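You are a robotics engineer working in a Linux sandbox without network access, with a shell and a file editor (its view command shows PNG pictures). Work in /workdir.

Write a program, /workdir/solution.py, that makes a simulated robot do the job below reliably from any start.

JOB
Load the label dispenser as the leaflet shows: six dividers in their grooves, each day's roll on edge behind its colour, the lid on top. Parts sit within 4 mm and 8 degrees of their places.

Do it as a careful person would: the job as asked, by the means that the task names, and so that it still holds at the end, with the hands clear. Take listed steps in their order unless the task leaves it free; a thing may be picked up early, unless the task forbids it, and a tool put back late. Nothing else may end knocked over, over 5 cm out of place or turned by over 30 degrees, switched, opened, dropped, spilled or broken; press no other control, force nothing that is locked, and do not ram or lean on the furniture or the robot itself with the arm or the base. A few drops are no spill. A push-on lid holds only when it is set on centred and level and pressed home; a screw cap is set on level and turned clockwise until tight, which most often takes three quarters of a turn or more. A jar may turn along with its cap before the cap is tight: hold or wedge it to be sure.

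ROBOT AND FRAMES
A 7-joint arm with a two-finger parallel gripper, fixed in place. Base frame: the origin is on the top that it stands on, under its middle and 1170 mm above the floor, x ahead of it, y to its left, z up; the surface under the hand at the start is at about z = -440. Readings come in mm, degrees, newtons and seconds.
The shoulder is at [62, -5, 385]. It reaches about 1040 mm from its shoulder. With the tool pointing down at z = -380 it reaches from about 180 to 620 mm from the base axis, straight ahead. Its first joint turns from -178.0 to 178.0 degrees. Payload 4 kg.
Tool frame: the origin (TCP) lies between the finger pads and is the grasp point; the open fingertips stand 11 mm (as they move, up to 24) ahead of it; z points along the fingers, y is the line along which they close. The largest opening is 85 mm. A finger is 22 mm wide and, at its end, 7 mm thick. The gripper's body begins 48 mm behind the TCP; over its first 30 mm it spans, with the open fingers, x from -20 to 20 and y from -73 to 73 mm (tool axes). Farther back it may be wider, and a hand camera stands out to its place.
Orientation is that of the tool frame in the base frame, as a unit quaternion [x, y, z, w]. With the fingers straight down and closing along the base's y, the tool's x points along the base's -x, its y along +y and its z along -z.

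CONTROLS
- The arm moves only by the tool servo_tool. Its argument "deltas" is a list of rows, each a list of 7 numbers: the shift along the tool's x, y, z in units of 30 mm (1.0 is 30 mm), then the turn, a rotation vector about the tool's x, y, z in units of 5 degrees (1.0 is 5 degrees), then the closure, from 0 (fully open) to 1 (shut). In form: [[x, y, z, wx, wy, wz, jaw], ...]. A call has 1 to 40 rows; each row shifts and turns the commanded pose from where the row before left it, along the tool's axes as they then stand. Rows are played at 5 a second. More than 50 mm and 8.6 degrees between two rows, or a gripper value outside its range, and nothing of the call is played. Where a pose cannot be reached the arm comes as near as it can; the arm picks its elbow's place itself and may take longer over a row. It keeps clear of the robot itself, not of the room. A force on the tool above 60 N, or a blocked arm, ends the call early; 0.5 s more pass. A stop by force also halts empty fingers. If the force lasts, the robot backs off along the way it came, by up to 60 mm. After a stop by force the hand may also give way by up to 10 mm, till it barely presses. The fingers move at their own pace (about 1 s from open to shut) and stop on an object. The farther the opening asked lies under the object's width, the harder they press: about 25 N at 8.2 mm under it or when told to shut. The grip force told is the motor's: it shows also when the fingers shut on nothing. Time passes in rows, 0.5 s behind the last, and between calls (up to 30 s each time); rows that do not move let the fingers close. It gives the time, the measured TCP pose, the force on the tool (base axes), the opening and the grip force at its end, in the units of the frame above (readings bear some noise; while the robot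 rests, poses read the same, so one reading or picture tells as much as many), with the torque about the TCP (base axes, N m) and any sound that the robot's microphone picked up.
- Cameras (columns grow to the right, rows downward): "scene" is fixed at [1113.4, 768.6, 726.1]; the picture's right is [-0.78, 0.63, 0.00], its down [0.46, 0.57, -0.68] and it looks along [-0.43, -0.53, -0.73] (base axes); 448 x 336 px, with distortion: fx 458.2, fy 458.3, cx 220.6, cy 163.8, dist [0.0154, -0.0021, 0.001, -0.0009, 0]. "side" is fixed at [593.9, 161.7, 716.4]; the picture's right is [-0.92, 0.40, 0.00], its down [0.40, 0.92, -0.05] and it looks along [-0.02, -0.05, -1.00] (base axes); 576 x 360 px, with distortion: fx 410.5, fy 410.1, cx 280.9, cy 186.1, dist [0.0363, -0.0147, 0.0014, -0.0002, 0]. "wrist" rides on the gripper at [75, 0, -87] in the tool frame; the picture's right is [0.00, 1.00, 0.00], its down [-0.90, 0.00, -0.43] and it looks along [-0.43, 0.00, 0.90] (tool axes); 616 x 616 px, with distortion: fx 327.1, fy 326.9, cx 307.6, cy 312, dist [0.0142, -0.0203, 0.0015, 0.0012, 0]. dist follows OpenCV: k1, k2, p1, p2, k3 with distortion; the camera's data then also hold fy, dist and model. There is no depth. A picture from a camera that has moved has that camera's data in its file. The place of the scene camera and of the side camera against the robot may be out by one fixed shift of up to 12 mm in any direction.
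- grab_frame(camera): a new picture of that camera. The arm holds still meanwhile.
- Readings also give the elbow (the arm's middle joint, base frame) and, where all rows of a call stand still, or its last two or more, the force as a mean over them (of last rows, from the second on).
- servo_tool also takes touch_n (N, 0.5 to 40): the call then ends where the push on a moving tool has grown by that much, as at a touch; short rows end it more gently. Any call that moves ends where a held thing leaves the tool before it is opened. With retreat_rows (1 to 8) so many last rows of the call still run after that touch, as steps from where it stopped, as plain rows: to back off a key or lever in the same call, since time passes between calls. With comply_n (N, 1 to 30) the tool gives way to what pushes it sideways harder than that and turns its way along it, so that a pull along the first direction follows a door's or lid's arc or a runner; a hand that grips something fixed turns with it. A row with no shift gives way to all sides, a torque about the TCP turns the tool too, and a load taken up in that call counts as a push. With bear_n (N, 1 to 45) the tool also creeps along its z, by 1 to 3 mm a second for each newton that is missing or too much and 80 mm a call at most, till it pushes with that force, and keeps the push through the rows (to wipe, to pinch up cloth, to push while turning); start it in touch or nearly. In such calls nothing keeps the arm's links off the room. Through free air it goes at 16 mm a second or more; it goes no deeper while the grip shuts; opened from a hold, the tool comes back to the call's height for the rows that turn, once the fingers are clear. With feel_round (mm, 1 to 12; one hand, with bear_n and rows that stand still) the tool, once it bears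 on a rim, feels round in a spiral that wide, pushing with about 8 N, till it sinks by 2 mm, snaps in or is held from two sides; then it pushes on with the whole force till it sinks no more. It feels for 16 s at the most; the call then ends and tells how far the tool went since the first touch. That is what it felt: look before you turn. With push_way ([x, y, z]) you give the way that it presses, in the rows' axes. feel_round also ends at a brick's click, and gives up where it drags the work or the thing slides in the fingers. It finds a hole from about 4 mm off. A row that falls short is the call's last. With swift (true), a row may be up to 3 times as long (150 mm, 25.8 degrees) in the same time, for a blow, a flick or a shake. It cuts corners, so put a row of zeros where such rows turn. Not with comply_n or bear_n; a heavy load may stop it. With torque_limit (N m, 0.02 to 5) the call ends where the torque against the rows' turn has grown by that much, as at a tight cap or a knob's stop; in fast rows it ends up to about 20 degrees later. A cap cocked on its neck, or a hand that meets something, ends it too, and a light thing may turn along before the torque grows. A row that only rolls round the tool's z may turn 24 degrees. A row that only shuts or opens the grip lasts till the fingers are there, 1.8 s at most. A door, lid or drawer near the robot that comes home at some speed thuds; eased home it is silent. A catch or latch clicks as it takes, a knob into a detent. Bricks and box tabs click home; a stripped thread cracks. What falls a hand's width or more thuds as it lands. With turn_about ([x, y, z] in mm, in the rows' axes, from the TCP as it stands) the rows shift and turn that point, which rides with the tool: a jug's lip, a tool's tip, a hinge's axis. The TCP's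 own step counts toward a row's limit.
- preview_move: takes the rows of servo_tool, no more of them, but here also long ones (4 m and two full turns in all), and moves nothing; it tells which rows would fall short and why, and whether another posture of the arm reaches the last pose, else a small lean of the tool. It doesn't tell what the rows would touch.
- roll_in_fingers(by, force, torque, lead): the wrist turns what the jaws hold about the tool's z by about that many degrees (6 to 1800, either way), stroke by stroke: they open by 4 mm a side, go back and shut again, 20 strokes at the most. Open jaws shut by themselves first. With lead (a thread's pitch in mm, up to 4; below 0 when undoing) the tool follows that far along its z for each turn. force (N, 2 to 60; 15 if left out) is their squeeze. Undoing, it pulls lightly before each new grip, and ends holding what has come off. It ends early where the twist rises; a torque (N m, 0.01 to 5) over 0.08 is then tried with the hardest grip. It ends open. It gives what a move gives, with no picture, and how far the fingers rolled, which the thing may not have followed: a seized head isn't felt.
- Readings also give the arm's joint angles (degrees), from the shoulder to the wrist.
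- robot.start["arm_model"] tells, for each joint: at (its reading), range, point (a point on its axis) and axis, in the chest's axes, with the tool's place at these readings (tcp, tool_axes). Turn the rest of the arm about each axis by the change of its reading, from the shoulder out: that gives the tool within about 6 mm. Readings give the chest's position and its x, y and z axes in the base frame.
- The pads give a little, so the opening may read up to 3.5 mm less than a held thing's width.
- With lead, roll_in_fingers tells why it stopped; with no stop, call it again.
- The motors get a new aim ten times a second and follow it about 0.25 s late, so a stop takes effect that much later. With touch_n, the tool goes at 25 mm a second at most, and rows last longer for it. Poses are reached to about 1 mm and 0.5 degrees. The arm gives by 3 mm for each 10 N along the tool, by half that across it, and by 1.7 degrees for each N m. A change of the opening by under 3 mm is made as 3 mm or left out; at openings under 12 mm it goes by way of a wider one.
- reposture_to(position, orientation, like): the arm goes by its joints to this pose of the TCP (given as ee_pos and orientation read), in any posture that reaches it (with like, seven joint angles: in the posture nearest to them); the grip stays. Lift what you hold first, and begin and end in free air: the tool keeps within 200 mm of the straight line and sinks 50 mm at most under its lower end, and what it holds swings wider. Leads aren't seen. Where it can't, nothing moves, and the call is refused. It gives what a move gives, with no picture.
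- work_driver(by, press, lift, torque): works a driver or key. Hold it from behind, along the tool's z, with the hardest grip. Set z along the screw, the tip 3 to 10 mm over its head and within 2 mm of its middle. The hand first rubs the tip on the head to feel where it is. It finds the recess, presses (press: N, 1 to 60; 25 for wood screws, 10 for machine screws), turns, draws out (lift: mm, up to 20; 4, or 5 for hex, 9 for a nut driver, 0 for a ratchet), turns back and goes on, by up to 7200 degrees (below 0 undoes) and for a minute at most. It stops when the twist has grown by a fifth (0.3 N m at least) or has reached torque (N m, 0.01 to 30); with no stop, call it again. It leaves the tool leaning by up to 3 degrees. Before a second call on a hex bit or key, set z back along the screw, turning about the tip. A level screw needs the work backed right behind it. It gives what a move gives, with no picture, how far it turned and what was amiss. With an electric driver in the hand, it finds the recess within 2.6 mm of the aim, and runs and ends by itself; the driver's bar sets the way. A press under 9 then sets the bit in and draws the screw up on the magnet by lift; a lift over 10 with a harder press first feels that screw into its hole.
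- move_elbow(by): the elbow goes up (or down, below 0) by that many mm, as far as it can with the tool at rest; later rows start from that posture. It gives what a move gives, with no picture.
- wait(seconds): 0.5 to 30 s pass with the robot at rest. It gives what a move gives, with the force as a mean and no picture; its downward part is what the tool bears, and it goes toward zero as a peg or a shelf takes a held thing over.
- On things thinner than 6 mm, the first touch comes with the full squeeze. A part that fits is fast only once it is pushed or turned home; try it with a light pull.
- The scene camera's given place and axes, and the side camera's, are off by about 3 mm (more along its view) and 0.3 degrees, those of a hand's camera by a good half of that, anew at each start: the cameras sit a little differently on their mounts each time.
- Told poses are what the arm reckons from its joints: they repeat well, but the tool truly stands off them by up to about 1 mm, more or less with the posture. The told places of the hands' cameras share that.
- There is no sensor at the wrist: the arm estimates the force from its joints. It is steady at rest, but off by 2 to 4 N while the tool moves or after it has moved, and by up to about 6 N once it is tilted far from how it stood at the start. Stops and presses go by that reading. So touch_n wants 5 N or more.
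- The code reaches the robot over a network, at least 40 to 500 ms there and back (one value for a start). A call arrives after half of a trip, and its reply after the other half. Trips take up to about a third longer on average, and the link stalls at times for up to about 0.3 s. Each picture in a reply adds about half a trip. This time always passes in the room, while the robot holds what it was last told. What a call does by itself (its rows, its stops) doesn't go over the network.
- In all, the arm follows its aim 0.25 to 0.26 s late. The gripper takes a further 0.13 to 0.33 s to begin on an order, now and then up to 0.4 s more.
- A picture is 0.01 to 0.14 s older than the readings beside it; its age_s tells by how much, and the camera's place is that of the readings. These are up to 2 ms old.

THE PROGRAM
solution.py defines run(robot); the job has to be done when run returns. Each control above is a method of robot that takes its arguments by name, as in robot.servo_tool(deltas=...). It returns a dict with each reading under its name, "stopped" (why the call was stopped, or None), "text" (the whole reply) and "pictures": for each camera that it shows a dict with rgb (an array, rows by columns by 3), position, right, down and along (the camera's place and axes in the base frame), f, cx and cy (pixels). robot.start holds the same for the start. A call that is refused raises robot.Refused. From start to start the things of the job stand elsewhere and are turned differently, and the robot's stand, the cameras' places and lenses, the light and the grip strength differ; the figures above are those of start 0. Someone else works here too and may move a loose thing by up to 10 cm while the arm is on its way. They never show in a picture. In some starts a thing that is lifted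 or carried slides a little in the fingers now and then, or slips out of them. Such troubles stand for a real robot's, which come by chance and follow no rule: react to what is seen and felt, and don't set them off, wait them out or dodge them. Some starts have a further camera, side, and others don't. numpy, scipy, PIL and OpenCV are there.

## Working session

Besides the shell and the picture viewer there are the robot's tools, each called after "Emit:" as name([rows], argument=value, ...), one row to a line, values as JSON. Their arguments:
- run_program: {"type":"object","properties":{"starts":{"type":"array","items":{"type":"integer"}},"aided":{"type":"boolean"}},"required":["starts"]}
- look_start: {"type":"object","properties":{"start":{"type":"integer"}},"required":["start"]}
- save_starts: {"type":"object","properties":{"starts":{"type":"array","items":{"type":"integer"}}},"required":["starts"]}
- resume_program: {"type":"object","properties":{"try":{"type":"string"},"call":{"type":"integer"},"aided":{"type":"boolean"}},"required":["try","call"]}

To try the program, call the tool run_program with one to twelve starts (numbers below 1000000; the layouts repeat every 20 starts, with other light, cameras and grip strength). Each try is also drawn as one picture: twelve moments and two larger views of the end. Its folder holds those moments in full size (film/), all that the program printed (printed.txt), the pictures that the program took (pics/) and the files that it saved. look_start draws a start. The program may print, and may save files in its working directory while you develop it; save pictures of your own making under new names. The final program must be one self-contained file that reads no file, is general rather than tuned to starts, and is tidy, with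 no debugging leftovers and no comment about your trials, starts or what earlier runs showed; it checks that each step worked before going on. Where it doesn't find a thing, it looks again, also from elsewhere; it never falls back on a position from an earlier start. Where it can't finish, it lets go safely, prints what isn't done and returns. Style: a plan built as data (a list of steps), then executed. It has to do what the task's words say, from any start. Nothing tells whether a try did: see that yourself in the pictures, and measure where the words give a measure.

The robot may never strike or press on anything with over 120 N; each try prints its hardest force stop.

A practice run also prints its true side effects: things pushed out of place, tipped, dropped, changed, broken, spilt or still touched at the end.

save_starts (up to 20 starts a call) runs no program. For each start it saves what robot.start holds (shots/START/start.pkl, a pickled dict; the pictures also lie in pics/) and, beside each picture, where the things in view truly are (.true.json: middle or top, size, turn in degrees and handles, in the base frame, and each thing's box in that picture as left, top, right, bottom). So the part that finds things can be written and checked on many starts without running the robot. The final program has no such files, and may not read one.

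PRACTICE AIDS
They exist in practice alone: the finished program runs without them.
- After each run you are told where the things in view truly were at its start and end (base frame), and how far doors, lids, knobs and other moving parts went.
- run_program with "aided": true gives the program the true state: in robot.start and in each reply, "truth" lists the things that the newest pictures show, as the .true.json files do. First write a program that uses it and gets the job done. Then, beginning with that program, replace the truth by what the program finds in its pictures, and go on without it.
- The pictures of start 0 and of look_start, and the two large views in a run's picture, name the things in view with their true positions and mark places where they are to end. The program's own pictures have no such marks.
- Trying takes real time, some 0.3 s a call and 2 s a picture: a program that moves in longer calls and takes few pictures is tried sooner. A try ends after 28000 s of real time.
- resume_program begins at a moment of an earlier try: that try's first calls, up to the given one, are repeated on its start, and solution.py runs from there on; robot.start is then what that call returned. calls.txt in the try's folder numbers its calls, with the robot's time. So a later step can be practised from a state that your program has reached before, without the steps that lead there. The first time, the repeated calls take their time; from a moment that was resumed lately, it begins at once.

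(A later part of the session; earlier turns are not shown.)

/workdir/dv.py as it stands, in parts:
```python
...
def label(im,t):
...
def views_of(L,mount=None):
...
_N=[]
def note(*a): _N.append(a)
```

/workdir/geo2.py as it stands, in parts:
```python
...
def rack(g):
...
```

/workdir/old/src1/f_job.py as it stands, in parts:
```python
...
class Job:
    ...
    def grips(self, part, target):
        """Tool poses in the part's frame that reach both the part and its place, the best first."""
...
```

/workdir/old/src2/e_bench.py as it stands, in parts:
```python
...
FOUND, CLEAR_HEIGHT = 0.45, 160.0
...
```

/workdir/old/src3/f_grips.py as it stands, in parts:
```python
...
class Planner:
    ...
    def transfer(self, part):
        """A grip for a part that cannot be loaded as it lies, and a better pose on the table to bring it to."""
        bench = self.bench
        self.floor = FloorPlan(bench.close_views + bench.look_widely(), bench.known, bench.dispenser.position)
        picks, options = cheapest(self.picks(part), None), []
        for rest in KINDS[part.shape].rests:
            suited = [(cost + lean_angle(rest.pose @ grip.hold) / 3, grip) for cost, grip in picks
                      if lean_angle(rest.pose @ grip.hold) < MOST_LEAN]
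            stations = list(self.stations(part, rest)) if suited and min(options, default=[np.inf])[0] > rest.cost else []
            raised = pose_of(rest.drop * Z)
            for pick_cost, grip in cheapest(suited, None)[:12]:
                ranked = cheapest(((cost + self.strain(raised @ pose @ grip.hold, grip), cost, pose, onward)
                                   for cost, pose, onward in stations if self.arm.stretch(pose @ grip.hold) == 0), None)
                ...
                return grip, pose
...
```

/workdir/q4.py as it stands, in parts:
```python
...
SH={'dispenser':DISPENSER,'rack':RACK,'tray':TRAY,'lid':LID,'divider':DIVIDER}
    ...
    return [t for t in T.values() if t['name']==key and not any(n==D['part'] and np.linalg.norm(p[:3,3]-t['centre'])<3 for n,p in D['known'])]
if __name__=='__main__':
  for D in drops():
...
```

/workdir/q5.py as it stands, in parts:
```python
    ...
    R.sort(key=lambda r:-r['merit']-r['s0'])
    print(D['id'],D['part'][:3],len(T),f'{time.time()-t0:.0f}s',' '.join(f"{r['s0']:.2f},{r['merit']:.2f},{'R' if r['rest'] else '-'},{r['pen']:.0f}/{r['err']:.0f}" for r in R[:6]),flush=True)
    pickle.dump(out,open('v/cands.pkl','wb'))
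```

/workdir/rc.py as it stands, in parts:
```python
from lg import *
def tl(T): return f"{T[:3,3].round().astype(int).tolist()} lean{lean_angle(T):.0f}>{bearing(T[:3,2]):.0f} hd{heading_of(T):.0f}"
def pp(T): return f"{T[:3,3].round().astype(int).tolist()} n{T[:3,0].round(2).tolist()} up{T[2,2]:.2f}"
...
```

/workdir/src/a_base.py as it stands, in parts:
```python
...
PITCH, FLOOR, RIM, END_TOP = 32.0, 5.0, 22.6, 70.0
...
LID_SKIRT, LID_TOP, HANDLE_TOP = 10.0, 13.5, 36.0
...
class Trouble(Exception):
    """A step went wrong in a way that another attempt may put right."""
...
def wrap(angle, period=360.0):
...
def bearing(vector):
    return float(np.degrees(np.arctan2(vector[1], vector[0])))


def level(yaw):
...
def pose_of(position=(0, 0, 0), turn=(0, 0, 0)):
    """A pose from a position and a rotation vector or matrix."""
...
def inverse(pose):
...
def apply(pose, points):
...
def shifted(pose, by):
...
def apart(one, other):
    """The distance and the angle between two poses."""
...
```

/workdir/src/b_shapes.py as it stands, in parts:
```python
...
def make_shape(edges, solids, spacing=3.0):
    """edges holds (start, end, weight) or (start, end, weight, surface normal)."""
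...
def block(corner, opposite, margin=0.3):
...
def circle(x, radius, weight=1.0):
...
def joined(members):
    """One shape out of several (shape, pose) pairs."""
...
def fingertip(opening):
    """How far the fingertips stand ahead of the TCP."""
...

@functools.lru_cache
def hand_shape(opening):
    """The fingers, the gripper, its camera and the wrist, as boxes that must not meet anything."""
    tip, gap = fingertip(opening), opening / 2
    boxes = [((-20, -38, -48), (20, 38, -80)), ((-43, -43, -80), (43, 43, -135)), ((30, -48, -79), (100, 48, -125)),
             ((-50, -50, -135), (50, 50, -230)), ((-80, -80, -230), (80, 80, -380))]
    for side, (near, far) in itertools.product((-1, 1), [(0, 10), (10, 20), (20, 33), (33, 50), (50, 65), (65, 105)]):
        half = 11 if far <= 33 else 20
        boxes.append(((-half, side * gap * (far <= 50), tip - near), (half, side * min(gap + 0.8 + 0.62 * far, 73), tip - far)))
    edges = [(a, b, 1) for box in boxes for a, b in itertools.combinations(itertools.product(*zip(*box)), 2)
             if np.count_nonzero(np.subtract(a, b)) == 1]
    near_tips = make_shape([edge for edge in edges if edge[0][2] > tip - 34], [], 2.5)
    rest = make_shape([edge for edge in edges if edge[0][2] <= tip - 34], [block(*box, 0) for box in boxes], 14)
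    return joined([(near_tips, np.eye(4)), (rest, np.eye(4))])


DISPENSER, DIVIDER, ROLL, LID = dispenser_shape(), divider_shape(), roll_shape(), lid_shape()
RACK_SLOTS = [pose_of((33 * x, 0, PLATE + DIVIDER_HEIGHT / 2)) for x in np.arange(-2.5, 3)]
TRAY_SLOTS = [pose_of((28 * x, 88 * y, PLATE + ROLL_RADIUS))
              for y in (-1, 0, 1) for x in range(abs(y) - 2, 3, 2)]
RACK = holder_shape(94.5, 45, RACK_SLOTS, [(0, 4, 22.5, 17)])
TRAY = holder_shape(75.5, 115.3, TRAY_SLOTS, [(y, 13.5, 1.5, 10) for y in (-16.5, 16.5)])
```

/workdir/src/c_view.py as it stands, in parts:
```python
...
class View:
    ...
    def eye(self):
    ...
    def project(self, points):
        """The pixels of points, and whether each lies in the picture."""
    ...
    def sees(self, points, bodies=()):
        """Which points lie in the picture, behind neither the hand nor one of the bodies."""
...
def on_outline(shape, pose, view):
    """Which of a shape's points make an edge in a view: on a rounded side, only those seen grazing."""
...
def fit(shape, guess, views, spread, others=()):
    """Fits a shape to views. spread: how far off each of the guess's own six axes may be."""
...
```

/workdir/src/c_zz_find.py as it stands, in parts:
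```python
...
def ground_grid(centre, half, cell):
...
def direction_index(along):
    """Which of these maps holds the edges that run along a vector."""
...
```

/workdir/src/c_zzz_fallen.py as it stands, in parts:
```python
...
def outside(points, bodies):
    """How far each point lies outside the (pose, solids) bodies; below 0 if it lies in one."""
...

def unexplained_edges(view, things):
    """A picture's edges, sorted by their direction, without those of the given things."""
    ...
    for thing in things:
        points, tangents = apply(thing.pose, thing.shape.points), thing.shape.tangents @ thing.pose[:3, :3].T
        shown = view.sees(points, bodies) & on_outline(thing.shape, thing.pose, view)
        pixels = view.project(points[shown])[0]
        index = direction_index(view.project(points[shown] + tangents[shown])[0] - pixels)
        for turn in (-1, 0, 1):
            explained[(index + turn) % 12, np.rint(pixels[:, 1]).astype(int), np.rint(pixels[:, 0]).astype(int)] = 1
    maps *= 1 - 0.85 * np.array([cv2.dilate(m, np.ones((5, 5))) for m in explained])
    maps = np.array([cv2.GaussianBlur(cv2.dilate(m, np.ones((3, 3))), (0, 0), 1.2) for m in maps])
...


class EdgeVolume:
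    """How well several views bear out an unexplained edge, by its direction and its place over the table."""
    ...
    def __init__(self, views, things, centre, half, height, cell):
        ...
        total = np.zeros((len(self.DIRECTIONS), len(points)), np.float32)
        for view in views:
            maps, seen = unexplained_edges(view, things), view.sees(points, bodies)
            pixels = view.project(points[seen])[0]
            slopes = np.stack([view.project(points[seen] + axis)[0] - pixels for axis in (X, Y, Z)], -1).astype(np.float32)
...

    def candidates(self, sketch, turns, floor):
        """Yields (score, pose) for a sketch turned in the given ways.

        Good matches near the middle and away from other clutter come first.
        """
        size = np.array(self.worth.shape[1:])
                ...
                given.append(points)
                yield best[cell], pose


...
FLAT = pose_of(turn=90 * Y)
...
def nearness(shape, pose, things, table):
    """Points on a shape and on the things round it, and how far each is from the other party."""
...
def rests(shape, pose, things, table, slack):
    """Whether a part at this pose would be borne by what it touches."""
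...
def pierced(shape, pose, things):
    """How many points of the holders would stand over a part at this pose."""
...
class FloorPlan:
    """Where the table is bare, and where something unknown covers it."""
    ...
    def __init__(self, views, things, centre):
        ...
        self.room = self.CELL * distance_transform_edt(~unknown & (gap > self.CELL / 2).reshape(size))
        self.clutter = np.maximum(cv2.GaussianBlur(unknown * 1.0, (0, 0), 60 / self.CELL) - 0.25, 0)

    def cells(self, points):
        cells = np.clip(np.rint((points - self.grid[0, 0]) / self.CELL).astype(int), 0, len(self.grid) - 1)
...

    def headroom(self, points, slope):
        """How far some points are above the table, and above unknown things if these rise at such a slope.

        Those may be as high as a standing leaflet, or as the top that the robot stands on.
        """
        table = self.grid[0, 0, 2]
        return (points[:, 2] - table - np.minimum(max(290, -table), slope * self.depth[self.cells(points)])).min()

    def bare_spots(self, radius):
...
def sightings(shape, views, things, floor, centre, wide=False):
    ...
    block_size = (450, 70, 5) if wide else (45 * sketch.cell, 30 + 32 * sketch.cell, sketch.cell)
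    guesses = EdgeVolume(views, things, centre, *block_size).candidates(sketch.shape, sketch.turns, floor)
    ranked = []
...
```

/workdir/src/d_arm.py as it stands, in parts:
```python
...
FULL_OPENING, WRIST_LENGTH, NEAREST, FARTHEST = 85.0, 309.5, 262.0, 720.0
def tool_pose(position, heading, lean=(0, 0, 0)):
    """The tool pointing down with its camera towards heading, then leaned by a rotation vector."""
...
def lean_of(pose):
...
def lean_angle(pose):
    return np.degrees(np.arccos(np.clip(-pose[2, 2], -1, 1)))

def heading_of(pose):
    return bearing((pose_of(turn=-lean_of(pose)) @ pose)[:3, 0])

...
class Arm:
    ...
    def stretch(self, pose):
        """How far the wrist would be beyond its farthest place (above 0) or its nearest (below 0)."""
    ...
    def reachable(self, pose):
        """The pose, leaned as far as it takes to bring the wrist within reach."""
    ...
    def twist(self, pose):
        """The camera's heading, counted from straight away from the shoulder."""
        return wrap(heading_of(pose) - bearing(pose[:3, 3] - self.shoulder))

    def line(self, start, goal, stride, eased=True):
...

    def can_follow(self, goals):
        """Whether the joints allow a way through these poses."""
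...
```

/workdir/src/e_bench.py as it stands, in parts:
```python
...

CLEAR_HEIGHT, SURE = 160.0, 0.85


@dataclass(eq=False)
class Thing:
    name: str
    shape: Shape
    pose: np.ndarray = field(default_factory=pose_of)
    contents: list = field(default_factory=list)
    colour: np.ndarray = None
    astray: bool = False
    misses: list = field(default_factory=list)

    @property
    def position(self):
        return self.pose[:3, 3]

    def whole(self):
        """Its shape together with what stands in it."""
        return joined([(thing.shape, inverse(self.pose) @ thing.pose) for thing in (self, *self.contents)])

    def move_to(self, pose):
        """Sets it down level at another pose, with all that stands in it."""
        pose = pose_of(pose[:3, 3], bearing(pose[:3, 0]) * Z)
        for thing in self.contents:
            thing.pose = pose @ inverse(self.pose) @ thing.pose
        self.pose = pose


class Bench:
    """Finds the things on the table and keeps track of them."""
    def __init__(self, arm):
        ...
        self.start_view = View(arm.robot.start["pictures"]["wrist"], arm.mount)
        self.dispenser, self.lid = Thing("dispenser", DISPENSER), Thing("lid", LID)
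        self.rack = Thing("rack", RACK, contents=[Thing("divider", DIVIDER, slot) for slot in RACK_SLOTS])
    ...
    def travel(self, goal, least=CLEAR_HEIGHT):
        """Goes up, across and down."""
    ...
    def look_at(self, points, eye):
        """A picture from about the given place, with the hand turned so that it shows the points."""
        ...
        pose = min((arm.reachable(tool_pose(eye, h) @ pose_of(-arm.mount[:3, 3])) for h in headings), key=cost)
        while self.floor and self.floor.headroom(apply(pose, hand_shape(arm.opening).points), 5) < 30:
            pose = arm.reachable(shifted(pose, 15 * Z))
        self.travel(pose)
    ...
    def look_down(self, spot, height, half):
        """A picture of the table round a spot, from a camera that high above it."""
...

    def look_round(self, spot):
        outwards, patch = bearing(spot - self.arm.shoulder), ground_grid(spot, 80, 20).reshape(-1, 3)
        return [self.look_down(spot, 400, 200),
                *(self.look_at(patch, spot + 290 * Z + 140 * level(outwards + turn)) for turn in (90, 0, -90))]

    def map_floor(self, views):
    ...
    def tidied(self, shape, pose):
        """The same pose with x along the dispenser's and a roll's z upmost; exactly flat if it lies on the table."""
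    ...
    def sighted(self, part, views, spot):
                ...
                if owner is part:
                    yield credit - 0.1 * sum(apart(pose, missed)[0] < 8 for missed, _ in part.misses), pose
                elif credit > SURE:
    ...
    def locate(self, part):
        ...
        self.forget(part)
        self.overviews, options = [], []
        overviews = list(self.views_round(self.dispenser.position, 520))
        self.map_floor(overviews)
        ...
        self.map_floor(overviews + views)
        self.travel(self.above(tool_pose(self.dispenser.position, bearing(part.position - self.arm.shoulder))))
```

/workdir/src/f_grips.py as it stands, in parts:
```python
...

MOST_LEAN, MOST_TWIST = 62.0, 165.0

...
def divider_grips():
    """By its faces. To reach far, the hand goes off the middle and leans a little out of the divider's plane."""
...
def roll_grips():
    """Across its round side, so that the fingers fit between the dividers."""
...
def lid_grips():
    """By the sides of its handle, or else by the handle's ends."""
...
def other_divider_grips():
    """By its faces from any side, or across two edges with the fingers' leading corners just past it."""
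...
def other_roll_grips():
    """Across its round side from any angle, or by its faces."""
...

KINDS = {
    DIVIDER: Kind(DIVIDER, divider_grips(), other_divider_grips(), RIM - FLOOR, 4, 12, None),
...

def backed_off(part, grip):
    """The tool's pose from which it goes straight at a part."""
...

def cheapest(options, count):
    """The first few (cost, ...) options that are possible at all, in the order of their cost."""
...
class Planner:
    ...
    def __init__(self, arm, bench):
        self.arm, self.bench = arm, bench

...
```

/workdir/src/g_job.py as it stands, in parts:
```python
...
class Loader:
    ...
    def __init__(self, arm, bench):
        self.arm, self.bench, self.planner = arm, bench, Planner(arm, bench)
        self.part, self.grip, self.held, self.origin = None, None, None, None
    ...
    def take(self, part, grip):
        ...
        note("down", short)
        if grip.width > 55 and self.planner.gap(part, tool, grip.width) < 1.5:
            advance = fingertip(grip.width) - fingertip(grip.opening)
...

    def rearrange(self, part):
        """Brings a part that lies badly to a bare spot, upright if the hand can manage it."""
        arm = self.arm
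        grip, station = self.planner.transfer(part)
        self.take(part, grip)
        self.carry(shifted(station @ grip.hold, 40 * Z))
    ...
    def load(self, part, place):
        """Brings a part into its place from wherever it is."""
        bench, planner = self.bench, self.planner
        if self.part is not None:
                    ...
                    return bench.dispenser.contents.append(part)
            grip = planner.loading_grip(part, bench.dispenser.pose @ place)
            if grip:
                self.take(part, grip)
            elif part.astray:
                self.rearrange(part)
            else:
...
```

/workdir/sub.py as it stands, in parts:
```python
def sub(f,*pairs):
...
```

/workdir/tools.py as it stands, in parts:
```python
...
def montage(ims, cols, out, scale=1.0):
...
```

```bash
cd /workdir && python - <<'P'
from sub import sub
sub('src/a_base.py',('''    return float(np.degrees(np.arctan2(vector[1], vector[0])))''','''    return np.degrees(np.arctan2(vector[..., 1], vector[..., 0]))'''))
sub('src/d_arm.py',('np.clip(-pose[2, 2], -1, 1)','np.clip(-pose[..., 2, 2], -1, 1)'),
('''    return bearing((pose_of(turn=-lean_of(pose)) @ pose)[:3, 0])''','''    """Where the camera's side of the tool would point if the lean were undone."""
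    return bearing(pose[..., :3, 0] + pose[..., :3, 2] * pose[..., 2:3, 0] / (1 + 1e-9 - pose[..., 2:3, 2]))'''),
('bearing(pose[:3, 3] - self.shoulder))\n','bearing(pose[..., :3, 3] - self.shoulder))\n'),
('''    def can_follow(''','''    def raise_elbow(self):
        self.state = self.robot.move_elbow(by=300)
        self.aim = self.pose

    def can_follow('''))
f='src/b_shapes.py'
t=open(f).read()
i=t.index('@functools.lru_cache'); j=t.index('DISPENSER, DIVIDER, ROLL, LID =')
t=t[:i]+'''@functools.lru_cache
def hand_shape(opening, closing_to):
    """The fingers on their way between two openings, the gripper, its camera and the wrist, as boxes."""
    tip, gap = fingertip(opening), opening / 2
    boxes = [((-20, -38, -48), (20, 38, -80)), ((-43, -43, -80), (43, 43, -135)), ((30, -48, -79), (100, 48, -125)),
             ((-50, -50, -135), (50, 50, -230)), ((-80, -80, -230), (80, 80, -380))]
    for side, (near, far) in itertools.product((-1, 1), [(0, 10), (10, 20), (20, 33), (33, 50), (50, 65), (65, 105)]):
        half, inner, outer = 11 if far <= 33 else 20, closing_to / 2 * (far <= 50), min(gap + 0.8 + 0.62 * far, 73)
        boxes.append(((-half, side * inner, tip - near), (half, side * outer, tip - far)))
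    edges = [(a, b, 1) for box in boxes for a, b in itertools.combinations(itertools.product(*zip(*box)), 2)
             if np.count_nonzero(np.subtract(a, b)) == 1]
    near_tips = make_shape([edge for edge in edges if edge[0][2] > tip - 32], [], 2.5)
    rest = make_shape([edge for edge in edges if edge[0][2] <= tip - 32], [block(a, b - 8 * Z, 0) for a, b in boxes], 14)
    return joined([(near_tips, np.eye(4)), (rest, np.eye(4))])


'''+t[j:]
open(f,'w').write(t)

f='src/c_zzz_fallen.py'
sub(f,('''        for view in views:
            maps, seen = unexplained_edges(view, things), view.sees(points, bodies)
''','''        self.bodies, self.edges = bodies, [(view, unexplained_edges(view, things)) for view in views]
        for view, maps in self.edges:
            seen = view.sees(points, bodies)
'''),
('''    def candidates(self, sketch, turns, floor):''','''    def support(self, shape, pose):
        """How well the unexplained edges bear out a shape at a pose."""
        worth = []
        for view, maps in self.edges:
            worth += list(maps[edge_cells(shape, pose, view, [*self.bodies, (pose, shape.solids)])])
        return np.mean(worth)

    def candidates(self, sketch, turns, floor):'''),
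('''def unexplained_edges(view, things):''','''def edge_cells(shape, pose, view, bodies):
    """The direction, row and column of each of a shape's edge points that a view shows."""
    points, tangents = apply(pose, shape.points), shape.tangents @ pose[:3, :3].T
    shown = view.sees(points, bodies) & on_outline(shape, pose, view)
    pixels = view.project(points[shown])[0]
    columns, rows = np.rint(pixels).astype(int).T
    return direction_index(view.project(points[shown] + tangents[shown])[0] - pixels), rows, columns


def unexplained_edges(view, things):'''),
('''        points, tangents = apply(thing.pose, thing.shape.points), thing.shape.tangents @ thing.pose[:3, :3].T
        shown = view.sees(points, bodies) & on_outline(thing.shape, thing.pose, view)
        pixels = view.project(points[shown])[0]
        index = direction_index(view.project(points[shown] + tangents[shown])[0] - pixels)
        for turn in (-1, 0, 1):
            explained[(index + turn) % 12, np.rint(pixels[:, 1]).astype(int), np.rint(pixels[:, 0]).astype(int)] = 1
''','''        directions, rows, columns = edge_cells(thing.shape, thing.pose, view, bodies)
        for turn in (-1, 0, 1):
            explained[(directions + turn) % 12, rows, columns] = 1
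'''),
('''        """Yields (score, pose) for a sketch turned in the given ways.

        Good matches near the middle and away from other clutter come first.
        """''','''        """Yields poses of a sketch turned in the given ways: good matches near the middle and off the clutter first."""'''),
('yield best[cell], pose','yield pose'),
('''        self.clutter = np.maximum(cv2.GaussianBlur(unknown * 1.0, (0, 0), 60 / self.CELL) - 0.25, 0)
''','''        self.clutter = np.maximum(cv2.GaussianBlur(unknown * 1.0, (0, 0), 60 / self.CELL) - 0.25, 0)
        self.table = centre[2]
'''),
('''    def headroom(self, points, slope):
        """How far some points are above the table, and above unknown things if these rise at such a slope.

        Those may be as high as a standing leaflet, or as the top that the robot stands on.
        """
        table = self.grid[0, 0, 2]
        return (points[:, 2] - table - np.minimum(max(290, -table), slope * self.depth[self.cells(points)])).min()
''','''    def terrain(self, slope, things=()):
        """The heights of the given things, and of the unknown ones if these rise at such a slope.

        Those may be as high as a standing leaflet, or as the top that the robot stands on.
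        """
        tops = np.full(self.depth.shape, -np.inf)
        for points in (apply(thing.pose, thing.shape.points) for thing in things):
            np.maximum.at(tops, self.cells(points), points[:, 2])
        unknown = np.minimum(self.table + slope * self.depth, max(self.table + 290, 0))
        return np.maximum(maximum_filter(tops, 3), np.where(self.depth > 0, unknown, -np.inf))

    def headroom(self, points, terrain):
        return (points[..., 2] - terrain[self.cells(points)]).min(-1)
'''))
t=open(f).read()
i=t.index('    guesses = EdgeVolume(')
t=t[:i]+'''    volume, ranked = EdgeVolume(views, things, centre, *block_size), []
    guesses = (guess for guess in volume.candidates(sketch.shape, sketch.turns, floor) if rests(shape, guess, things, table, 6))
    for guess, flip in itertools.product(itertools.islice(guesses, 16), (0, 180) if shape is DIVIDER else (0,)):
        found = fit(shape, guess @ pose_of(turn=flip * X), views, sketch.spread, bodies)
        if found.merit > 0.8 * FOUND:
            pose = found.pose
            overlap = max(0, -2 - nearness(shape, pose, things, table)[1].min()) + min(pierced(shape, pose, things), 16) / 2
            doubt = 0.03 * overlap + 0.1 * (not rests(shape, pose, things, table, 3)) + floor.clutter[floor.cells(pose[:3, 3])]
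            ranked.append((found.merit + volume.support(shape, pose) - doubt, pose))
    return sorted(ranked, key=lambda pair: -pair[0])
'''
open(f,'w').write(t)

f='src/e_bench.py'
sub(f,('160.0, 0.85','160.0, 1.0'),('credit - 0.1 * sum(','credit - 0.05 * sum('),
('''        while self.floor and self.floor.headroom(apply(pose, hand_shape(arm.opening).points), 5) < 30:
''','''        hand = hand_shape(arm.opening, arm.opening).points
        while self.floor and self.floor.headroom(apply(pose, hand), self.floor.terrain(5)) < 30:
'''),
('''    def look_round(self, spot):
        outwards, patch = bearing(spot - self.arm.shoulder), ground_grid(spot, 80, 20).reshape(-1, 3)
        return [self.look_down(spot, 400, 200),
                *(self.look_at(patch, spot + 290 * Z + 140 * level(outwards + turn)) for turn in (90, 0, -90))]
''','''    def within_sector(self, point):
        """The point, swung round the robot's base into the sector that the job takes up: there the arm has room."""
        middle = bearing(self.dispenser.position)
        spread = np.concatenate([wrap(bearing(apply(holder.pose, holder.shape.points)) - middle) for holder in (self.rack, self.tray)])
        angle = wrap(bearing(point) - middle)
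        return apply(pose_of(turn=(np.clip(angle, spread.min(), spread.max()) - angle) * Z), point)

    def go_home(self):
        """Takes the hand upright over the dispenser, with the elbow up."""
        spot = self.dispenser.position
        self.travel(self.above(tool_pose(spot, bearing(spot - self.arm.shoulder))))
        self.arm.raise_elbow()

    def look_round(self, spot):
        outwards, patch = bearing(spot - self.arm.shoulder), ground_grid(spot, 80, 20).reshape(-1, 3)
        eyes = [spot + 400 * Z + 60 * level(outwards), *(spot + 290 * Z + 140 * level(outwards + turn) for turn in (90, 0, -90))]
        return [self.look_at(patch, self.within_sector(eye)) for eye in eyes]
'''),
('''        self.overviews, options = [], []
''','''        self.go_home()
        self.overviews, options = [], []
'''),
('''        self.travel(self.above(tool_pose(self.dispenser.position, bearing(part.position - self.arm.shoulder))))
''','''        self.go_home()
'''))

f='src/f_grips.py'
t=open(f).read()
i=t.index('@dataclass\nclass Rest:'); j=t.index('KINDS = {')
t=t[:i]+'''@dataclass
class Kind:
    """How one kind of part is handled.

    rests: how it may be put down on the table, upright first, each with how far it may drop into that.
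    entry: how deep it sinks into its place. slack: how far short of that it counts as seated.
    release: by how much the fingers open to let go. in_hand_spread: how it may shift in them.
    """
    grips: list
    other_grips: list
    rests: list
    entry: float
    slack: float
    release: float
    in_hand_spread: tuple = None


LYING = [(np.eye(4), 0), (FLAT, 10), (inverse(FLAT), 10)]
KINDS = {
    DIVIDER: Kind(list(divider_grips()), list(other_divider_grips()),
                  LYING + [(pose_of(turn=turn * X), 0) for turn in (90, 270)], RIM - FLOOR, 4, 12),
    ROLL: Kind(list(roll_grips()), list(other_roll_grips()), LYING, END_TOP - FLOOR, 12, 6, (1.5, 0.5, 3, 0, 1.5, 1)),
    LID: Kind(list(lid_grips()), [], LYING[:1], LID_SKIRT, 4, 20, (1.5, 1, 3, 1, 1.5, 0.7)),
}


'''+t[t.index('def backed_off('):]
i=t.index('def cheapest(')
t=t[:i]+'''def cheapest(options, count=None):
    """The first few (cost, ...) options that are possible at all, in the order of their cost."""
    return sorted(itertools.islice((option for option in options if option[0] < np.inf), count), key=lambda option: option[0])


class Planner:
    """Chooses grips that the arm can reach and, for a part that has gone astray, that the hand has room for."""

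    def __init__(self, arm, bench, part):
        self.arm, self.bench, self.part, self.kind = arm, bench, part, KINDS[part.shape]
        self.others = [thing for thing in bench.known if thing is not part]

    @functools.lru_cache
    def terrains(self, with_others):
        """What surely stands on the table, and what may."""
        return self.bench.floor.terrain(1.6, self.others if with_others else []), self.bench.floor.terrain(5)

    def can_carry(self, grip, goal):
        """Whether the joints allow the whole way to the part and on to a goal."""
        above, before, give = self.bench.above, backed_off(self.part, grip), goal @ grip.hold
        take = self.part.pose @ grip.take
        return self.arm.can_follow([above(before), before, take, above(take), above(give), give])

    def strain(self, tools, grip, with_others=True):
        """The costs of many poses of the tool, by their lean, their twist and what may stand under the hand."""
        lean, twist = lean_angle(tools), np.abs(self.arm.twist(tools))
        possible = (lean < MOST_LEAN) & (twist < MOST_TWIST) & (np.abs(self.arm.stretch(tools)) < 4)
        points = hand_shape(grip.opening, grip.width).points[::3] @ tools[possible, :3, :3].transpose(0, 2, 1)
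        sure, feared = (self.bench.floor.headroom(points + tools[possible, None, :3, 3], terrain) for terrain in self.terrains(with_others))
        costs = np.where(possible, lean / 3 + np.maximum(0, twist - 120) / 4, np.inf)
        costs[possible] += np.where(sure > 0, np.maximum(0, -feared) / 2, np.inf)
        return costs

    def gap(self, tool, opening, closing_to):
        """How near the hand comes to the table and to the other things."""
        return nearness(hand_shape(opening, closing_to), tool, self.others, self.bench.table)[1].min()

    def risk(self, tool, grip):
        """The cost of gripping the part as it lies: the strain, earlier misses and how little room the hand has."""
        cost = self.strain(tool[None], grip, False)[0] + 25 * sum(np.hypot(*apart(tool, missed)) < 25 for _, missed in self.part.misses)
        if cost == np.inf or nearness(hand_shape(grip.opening, grip.opening), tool, [self.part], -np.inf)[1].min() < -0.5:
            return np.inf
        gap = min(self.gap(tool, opening, grip.width) for opening in (grip.opening, grip.width))
        return cost + 4 * max(0, 4 - gap) if gap > -0.5 else np.inf

    def loading_grip(self, goal):
        """A grip with which the part can go straight to its place, or None."""
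        arm, pose = self.arm, self.part.pose

        def cost(grip):
            tools = np.array([pose @ grip.take, goal @ grip.hold])
            twist = np.abs(arm.twist(tools)).max()
            return grip.cost + 12 * np.abs(arm.stretch(tools)).sum() + twist / 10 + max(0, twist - 120)

        ranked = sorted(self.kind.grips, key=cost)
        if self.part.astray:
            options = ((cost(grip) + 2 * self.risk(pose @ grip.take, grip), grip)
                       for grip in ranked if abs(arm.stretch(goal @ grip.hold)) < 4)
            ranked = [grip for _, grip in cheapest(options, 60)]
        return next((grip for grip in ranked[:3] + ranked[3:60:8] if self.can_carry(grip, goal)), None)

    def stations(self):
        """The poses in which the part can be put down on bare spots, one row for each of its rests."""
        bench, shape = self.bench, self.part.shape
        spots = [spot for spot in bench.floor.bare_spots(46) if np.allclose(bench.within_sector(spot), spot)
                 and np.linalg.norm(spot - self.arm.shoulder) < FARTHEST + WRIST_LENGTH]
        spots = sorted(spots, key=lambda spot: np.linalg.norm(spot - bench.rack.position))[:80]
        places = np.array([pose_of(spot, yaw * Z) for spot in spots for yaw in range(0, 360, 15)]).reshape(-1, 4, 4)
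        return np.array([places @ shifted(turn, -apply(turn, shape.points)[:, 2].min() * Z) for turn, _ in self.kind.rests])

    def station_costs(self, stations, grip, tool):
        """Yields for a grip: a rest's number, the stations that suit it, their costs, and whether it can also take the part there."""
        for number, (turn, drop) in enumerate(self.kind.rests):
            floor_gap = apply(turn @ tool, hand_shape(grip.width, grip.width).points)[:, 2].min() - apply(turn, self.part.shape.points)[:, 2].min()
            if lean_angle(turn @ tool) < MOST_LEAN and floor_gap > -0.5 - drop:
                costs = self.strain(stations[number] @ tool, grip)
                suited = np.flatnonzero(costs < np.inf)
                if len(suited):
                    yield number, suited, costs[suited], floor_gap > -0.5

    def transfer(self, goal):
        """A grip for a part that cannot be loaded as it lies, and a better pose on the table to bring it to.

        Works backwards: the way on from a station costs a loading grip, or another transfer and the way on from there.
        """
        pose, stations = self.part.pose, self.stations()
        onward = np.full(stations.shape[:2], np.inf)
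        for grip in self.kind.grips[::2]:
            if self.arm.stretch(goal @ grip.hold) == 0:
                onward[0] = np.minimum(onward[0], grip.cost / 3 + self.strain(stations[0] @ grip.take, grip))
        links = [(grip, list(self.station_costs(stations, grip, grip.hold))) for grip in self.kind.other_grips]
        for grip, ends in 3 * links:
            best = min(((onward[number, suited] + costs).min() for number, suited, costs, _ in ends), default=np.inf)
            for number, suited, costs, _ in (end for end in ends if end[3]):
                onward[number, suited] = np.minimum(onward[number, suited], TRANSFER_COST + grip.cost + costs + best)
        options = []
        for grip, ends in links:
            tips = pose_of(fingertip(grip.width) * Z)
            ways = cheapest((onward[number, suited[k]] + costs[k], stations[number, suited[k]]) for number, suited, costs, _ in ends
                            for k in np.argsort(onward[number, suited] + costs)[:40:10])
            if ways and lean_angle(pose @ grip.take) < MOST_LEAN:
                tool = self.arm.reachable(pose @ grip.take @ tips) @ inverse(tips)
                askew = apart(tool, pose @ grip.take)[1]
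                cost = grip.cost + 2 * askew + self.risk(tool, grip) if askew <= grip.give else np.inf
                options += [(cost + more, replace(grip, take=inverse(pose) @ tool), station) for more, station in ways[:3]]
        for cost, grip, station in cheapest(options)[:30]:
            note("transfer", self.part.name, cost, len(cheapest(options)), grip.width, pose @ grip.take, station, station @ grip.hold)
            if self.can_carry(grip, station):
                return grip, station
        raise Trouble(f"the hand cannot get at the {self.part.name}")
'''
t=t.replace('MOST_LEAN, MOST_TWIST = 62.0, 165.0','MOST_LEAN, MOST_TWIST, TRANSFER_COST = 62.0, 165.0, 60.0')
open(f,'w').write(t)
sub('src/g_job.py',('self.arm, self.bench, self.planner = arm, bench, Planner(arm, bench)','self.arm, self.bench = arm, bench'),
('self.planner.gap(part, tool, grip.width) < 1.5','Planner(arm, bench, part).gap(tool, grip.width, grip.width) < 1.5'),
('def rearrange(self, part):','def rearrange(self, part, grip, station):'),
('''        grip, station = self.planner.transfer(part)
''',''),
('bench, planner = self.bench, self.planner','bench = self.bench'),
('''            grip = planner.loading_grip(part, bench.dispenser.pose @ place)
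''','''            planner, goal = Planner(self.arm, bench, part), bench.dispenser.pose @ place
            grip = planner.loading_grip(goal)
'''),('self.rearrange(part)','self.rearrange(part, *planner.transfer(goal))'))
P
grep -n "bearing(" src/*.py | grep -v "def " | head -40; ./build.sh dev
cat > pl.py <<'P'
from q4 import *
class FakeArm(Arm):
    def __init__(s,shoulder): s.shoulder=shoulder; s.aim=np.eye(4)
    def can_follow(s,g): return True
class FakeBench(Bench):
    def __init__(s,arm,things,table,floor):
        s.arm,s.known,s.table,s.floor=arm,things,table,floor
        for t in things:
            if t.name in('dispenser','rack','tray','lid'): setattr(s,t.name,t)
def tl(T): return f"{T[:3,3].round().astype(int).tolist()} lean{lean_angle(T):.0f}>{bearing(T[:3,2]):.0f} hd{heading_of(T):.0f}"
def pp(T): return f"{T[:3,3].round().astype(int).tolist()} n{T[:3,0].round(1).tolist()} up{T[2,2]:.1f}"
SHO=np.array([60,0,384.7])
def chain_plan(b,part,steps=4):
    k=sum(t.shape is part.shape and np.linalg.norm(t.position-b.dispenser.position)<110 for t in b.known if t is not part)
    goal=b.dispenser.pose@(pose_of((PITCH*(min(k,5)-2.5),0,35)) if part.shape is DIVIDER else pose_of((PITCH*(min(k,6)-3),0,32.5)))
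    part.astray=True; out=[]; t0=time.time()
    for _ in range(steps):
        p=Planner(b.arm,b,part)
        g=p.loading_grip(goal)
        if g: out.append('LOAD'); break
        try: g,st=p.transfer(goal)
        except Trouble: out.append('FAIL'); break
        out.append(f'c{_N[-1][2]:.0f} w{g.width:.0f} L{lean_angle(part.pose@g.take):.0f}/{lean_angle(st@g.hold):.0f} {pp(st)}'); part.pose=b.tidied(part.shape,st)
    return ' | '.join(out)+f' {time.time()-t0:.0f}s'
import dv; _N=dv._N
if __name__=='__main__':
  for a in sys.argv[1:]:
    run,ns=a.split(':'); L=load('runs/'+run.replace('/','_start')); V=views_of(L)
    for n in map(int,ns.split(',')):
        e=[e for e in L if e[0]=='note' and e[2][0]=='located' and e[1]==n][0]
        th=[Thing(k,SH.get(k,ROLL),p) for k,p in e[2][3]]
        vs=[v for k,v in V.items() if k<=n+(8 if run.startswith('012') else 0)][-8:]
        b=FakeBench(FakeArm(SHO),th,e[2][4],FloorPlan(vs,th,th[0].position))
        print(run,n,pp(th[-1].pose),'=>',chain_plan(b,th[-1]),flush=True)
P
export OMP_NUM_THREADS=1; (python pl.py 013/3:80,196,363 013/5:40,185,229 & python pl.py 013/31:62,141,334 013/7:42,136,228 012/31:94; wait)
```

```text
src/d_arm.py:23:    return bearing(pose[..., :3, 0] + pose[..., :3, 2] * pose[..., 2:3, 0] / (1 + 1e-9 - pose[..., 2:3, 2]))
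src/d_arm.py:70:        return wrap(heading_of(pose) - bearing(pose[..., :3, 3] - self.shoulder))
src/d_arm.py:75:        sweep = wrap(bearing(goal[:3, 3] - self.shoulder) - bearing(origin - self.shoulder))
src/e_bench.py:26:        pose = pose_of(pose[:3, 3], bearing(pose[:3, 0]) * Z)
src/e_bench.py:66:        headings = bearing(eye - arm.shoulder) + np.arange(0, 360, 15)
src/e_bench.py:83:        outwards = bearing(spot - self.arm.shoulder)
src/e_bench.py:90:        yaws = bearing(thing.pose[:3, 0]) + np.arange(-90, 90, 4)
src/e_bench.py:202:        middle = bearing(self.dispenser.position)
src/e_bench.py:203:        spread = np.concatenate([wrap(bearing(apply(holder.pose, holder.shape.points)) - middle) for holder in (self.rack, self.tray)])
src/e_bench.py:204:        angle = wrap(bearing(point) - middle)
src/e_bench.py:210:        self.travel(self.above(tool_pose(spot, bearing(spot - self.arm.shoulder))))
src/e_bench.py:214:        outwards, patch = bearing(spot - self.arm.shoulder), ground_grid(spot, 80, 20).reshape(-1, 3)
src/e_bench.py:258:            pose = pose @ pose_of(turn=-bearing(pose[2, :0:-1]) * X)
1920 solution.py
013/3 80 [516, 250, -421] n[-0.0, -0.0, -1.0] up-0.0 => FAIL 3s
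013/3 196 [473, 255, -426] n[0.2, 0.1, -1.0] up0.1 => FAIL 3s
013/3 363 [548, 186, -435] n[-0.0, 0.1, -1.0] up0.1 => FAIL 25s
013/5 40 [609, 32, -422] n[0.3, 0.0, -1.0] up0.2 => FAIL 2s
013/5 185 [538, 305, -404] n[0.3, 1.0, -0.1] up1.0 => LOAD 7s
013/5 229 [602, 181, -411] n[-0.0, 1.0, 0.3] up1.0 => c50 w75 L5/15 [448, 356, -411] n[0.3, -1.0, 0.0] up1.0 | LOAD 21s
013/31 62 [254, -167, 30] n[0.0, -0.5, 0.9] up0.4 => c62 w75 L25/45 [432, -454, 29] n[-0.9, -0.5, 0.0] up1.0 | LOAD 76s
013/31 141 [171, -345, 14] n[-0.0, -0.3, -0.9] up-0.3 => c134 w75 L20/0 [312, -454, 1] n[0.0, 0.0, -1.0] up0.0 | c68 w75 L45/45 [402, -454, 30] n[-0.9, -0.5, 0.0] up1.0 | LOAD 118s
013/31 334 [99, -591, 0] n[-0.0, 0.0, -1.0] up0.0 => c68 w75 L30/60 [252, -453, 30] n[1.0, 0.0, 0.0] up1.0 | LOAD 79s
013/7 42 [264, -178, 23] n[0.0, -0.0, 1.0] up0.0 => c74 w75 L44/45 [170, -225, 29] n[-0.9, -0.5, 0.0] up1.0 | LOAD 43s
013/7 136 [266, -175, 36] n[-0.1, -0.7, 0.7] up0.6 => c44 w3 L50/0 [140, -285, 29] n[0.7, -0.7, 0.0] up1.0 | LOAD 65s
013/7 228 [280, -295, 44] n[0.1, -0.9, -0.3] up0.9 => c38 w75 L23/15 [320, -495, 29] n[-0.9, -0.5, 0.0] up1.0 | LOAD 88s
012/31 94 [208, -393, 11] n[-0.3, -0.0, -1.0] up-0.0 => FAIL 47s
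```

```bash
cd /workdir && cat > pl2.py <<'P'
from pl import *
def case(run,n):
    L=load('runs/'+run.replace('/','_start')); V=views_of(L)
    e=[e for e in L if e[0]=='note' and e[2][0]=='located' and e[1]==n][0]
    th=[Thing(k,SH.get(k,ROLL),p) for k,p in e[2][3]]
    vs=[v for k,v in V.items() if k<=n+(8 if run.startswith('012') else 0)][-8:]
    return FakeBench(FakeArm(SHO),th,e[2][4],FloorPlan(vs,th,th[0].position)),th[-1]
if __name__=='__main__':
  for run,n in (('013/3',80),('013/5',40)):
    b,part=case(run,n); p=Planner(b.arm,b,part); S=p.stations(); goal=b.dispenser.pose@pose_of((-16,0,35))
    print('spots',np.unique(S[0][:,:2,3].round(),axis=0).astype(int).tolist())
    on=np.full(S.shape[1],np.inf)
    for g in p.kind.grips[::2]:
        if b.arm.stretch(goal@g.hold)==0: on=np.minimum(on,g.cost/3+p.strain(S[0]@g.take,g))
    print('onward',np.isfinite(on).sum(),np.unique(S[0][np.isfinite(on),:2,3].round(),axis=0).astype(int).tolist())
    for g in p.kind.other_grips:
        if g.width==75 and 25<lean_angle(g.hold)<62 and g.give<1 and abs(apply(g.hold,fingertip(75)*Z)[2])<12 and g.hold[0,2]>0:
            T=S[0]@g.hold; r=np.abs(b.arm.stretch(T))<4; tw=np.abs(b.arm.twist(T))<165
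            c=p.strain(T,g); c2=p.strain(T,g,False)
            print(round(lean_angle(g.hold)),'camup' if g.hold[2,0]>0 else 'camdown','reach',r.sum(),'twist',(r&tw).sum(),'unk',np.isfinite(c2).sum(),'things',np.isfinite(c).sum(),'on',(r&tw&np.isfinite(on)).sum(),np.isfinite(c2+on).sum(),np.isfinite(c+on).sum(),[(e[0],len(e[1]),e[3]) for e in p.station_costs(S,g,g.hold)])
P
python pl2.py
```

```text
spots [[388, -222], [388, -192], [628, 228]]
onward 58 [[388, -222], [388, -192], [628, 228]]
30 camup reach 39 twist 39 unk 26 things 5 on 35 22 5 [(0, 5, np.True_)]
30 camup reach 42 twist 42 unk 32 things 12 on 38 28 11 [(0, 12, np.True_)]
45 camup reach 26 twist 26 unk 5 things 0 on 23 2 0 []
45 camup reach 31 twist 31 unk 10 things 0 on 27 6 0 []
60 camup reach 15 twist 15 unk 0 things 0 on 14 0 0 []
60 camup reach 19 twist 19 unk 0 things 0 on 17 0 0 []
30 camdown reach 39 twist 34 unk 11 things 0 on 32 9 0 []
30 camdown reach 42 twist 37 unk 17 things 6 on 35 15 6 [(0, 6, np.True_)]
45 camdown reach 26 twist 21 unk 2 things 0 on 20 1 0 []
45 camdown reach 31 twist 26 unk 7 things 0 on 24 5 0 []
60 camdown reach 15 twist 11 unk 0 things 0 on 11 0 0 [(1, 3, np.True_)]
60 camdown reach 19 twist 14 unk 0 things 0 on 14 0 0 [(1, 3, np.True_)]
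spots [[447, 356]]
onward 24 [[447, 356]]
30 camup reach 9 twist 9 unk 9 things 4 on 9 9 4 [(0, 4, np.True_)]
30 camup reach 11 twist 11 unk 11 things 5 on 11 11 5 [(0, 5, np.True_)]
45 camup reach 7 twist 7 unk 1 things 0 on 7 1 0 []
45 camup reach 8 twist 8 unk 4 things 2 on 8 4 2 [(0, 2, np.True_)]
60 camup reach 5 twist 5 unk 0 things 0 on 5 0 0 [(1, 2, np.True_)]
60 camup reach 5 twist 5 unk 0 things 0 on 5 0 0 [(1, 1, np.True_)]
30 camdown reach 9 twist 7 unk 5 things 2 on 7 5 2 [(0, 2, np.True_)]
30 camdown reach 11 twist 9 unk 7 things 3 on 9 7 3 [(0, 3, np.True_)]
45 camdown reach 7 twist 5 unk 1 things 0 on 5 1 0 []
45 camdown reach 8 twist 6 unk 2 things 1 on 6 2 1 [(0, 1, np.True_)]
60 camdown reach 5 twist 3 unk 0 things 0 on 3 0 0 [(1, 2, np.True_)]
60 camdown reach 5 twist 3 unk 0 things 0 on 3 0 0 [(1, 2, np.True_)]
```

```bash
cd /workdir && cat > lay.py <<'P'
from pl import *
def layout(s):
    T={}
    for f in glob.glob(f'shots/{s}/pics/*.true.json'):
        for t in json.load(open(f))['things']: T[(t['name'],tuple(t['centre']))]=t
    T=list(T.values()); g=lambda k:[t for t in T if k in t['name']]
    d=g('label dispenser')[0]; table=d['foot_top_z'][0]
    P=lambda c,y:pose_of((c[0],c[1],table),y*Z)
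    D=g('divider'); D=[t for t in D if t['name']=='divider']; R=g('label roll'); l=g('lid')[0]
    disp=Thing('dispenser',DISPENSER,P(d['centre'],d['yaw'])); lid=Thing('lid',LID,P(l['centre'],l['yaw']))
    rack=Thing('rack',RACK,P(np.mean([t['centre'] for t in D],0),D[0]['yaw'])); tray=Thing('tray',TRAY,P(np.mean([t['centre'] for t in R],0),R[0]['yaw']+90))
    return table,disp,lid,rack,tray,len(D),len(R)
class SynFloor(FloorPlan):
    def __init__(s,things,centre):
        s.grid=ground_grid(centre,s.HALF,s.CELL); s.table=centre[2]; x,y=s.grid[...,0],s.grid[...,1]
        unknown=((x<400)&(y>-160)&(y<300))|(x<190)|(y<-300)|(y>480) if s.table<-100 else ((x>455)&(y>-410)&(y<-10))|(x<0)|(y>170)|(y<-660)|((x<170)&(y>-140))
        gap=outside(s.grid.reshape(-1,3)+3*Z,[(t.pose,t.shape.solids) for t in things]).reshape(x.shape)
        s.depth=s.CELL*distance_transform_edt(unknown); s.room=s.CELL*distance_transform_edt(~unknown&(gap>5))
def bench_of(s,loaded,rolls=0,missing=1):
    """loaded dividers in the dispenser, `missing` astray"""
    table,disp,lid,rack,tray,_,_=layout(s)
    slots=sorted([rack.pose@p for p in RACK_SLOTS],key=lambda p:np.linalg.norm(p[:3,3]-disp.position))
    if disp.pose[1,0]<0: disp.pose=disp.pose@pose_of(turn=180*Z)
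    th=[disp,lid,rack,tray]+[Thing('divider',DIVIDER,disp.pose@pose_of((PITCH*(k-2.5),0,35))) for k in range(loaded)]+[Thing('divider',DIVIDER,p) for p in slots[loaded+missing:]]
    th+=[Thing('roll',ROLL,disp.pose@pose_of((PITCH*(k-3),0,32.5))) for k in range(rolls)]+[Thing('roll',ROLL,tray.pose@p) for p in TRAY_SLOTS[rolls+(loaded==6):]]
    return FakeBench(FakeArm(SHO),th,table,SynFloor(th,disp.position))
SHELF=[0,2,3,4,5,6,8,9,13,14,15,16,17,18]
if __name__=='__main__':
    ims=[]
    for s in SHELF+[1,7]:
        b=bench_of(s,0); im=np.full((300,260,3),255,np.uint8); o=np.array([300,-330]) if b.table<0 else np.array([0,-660]); k=1/2.9 if b.table>=0 else 1/2.7
        px=lambda P:((P[...,:2]-o)*k).astype(int)
        for r in (600,690): cv2.circle(im,tuple(px(np.array([0,0.]))),int(r*k),(255,150,150),1)
        for t in b.known:
            for u in px(apply(t.pose,t.shape.points)): cv2.circle(im,tuple(u),0,(0,0,0),-1)
        ims.append(label(im,f'{s} {layout(s)[-2:]}')[:,:190])
    montage(ims,8,'v/a.png',1)
P
python lay.py
```

```text
(no output)
```

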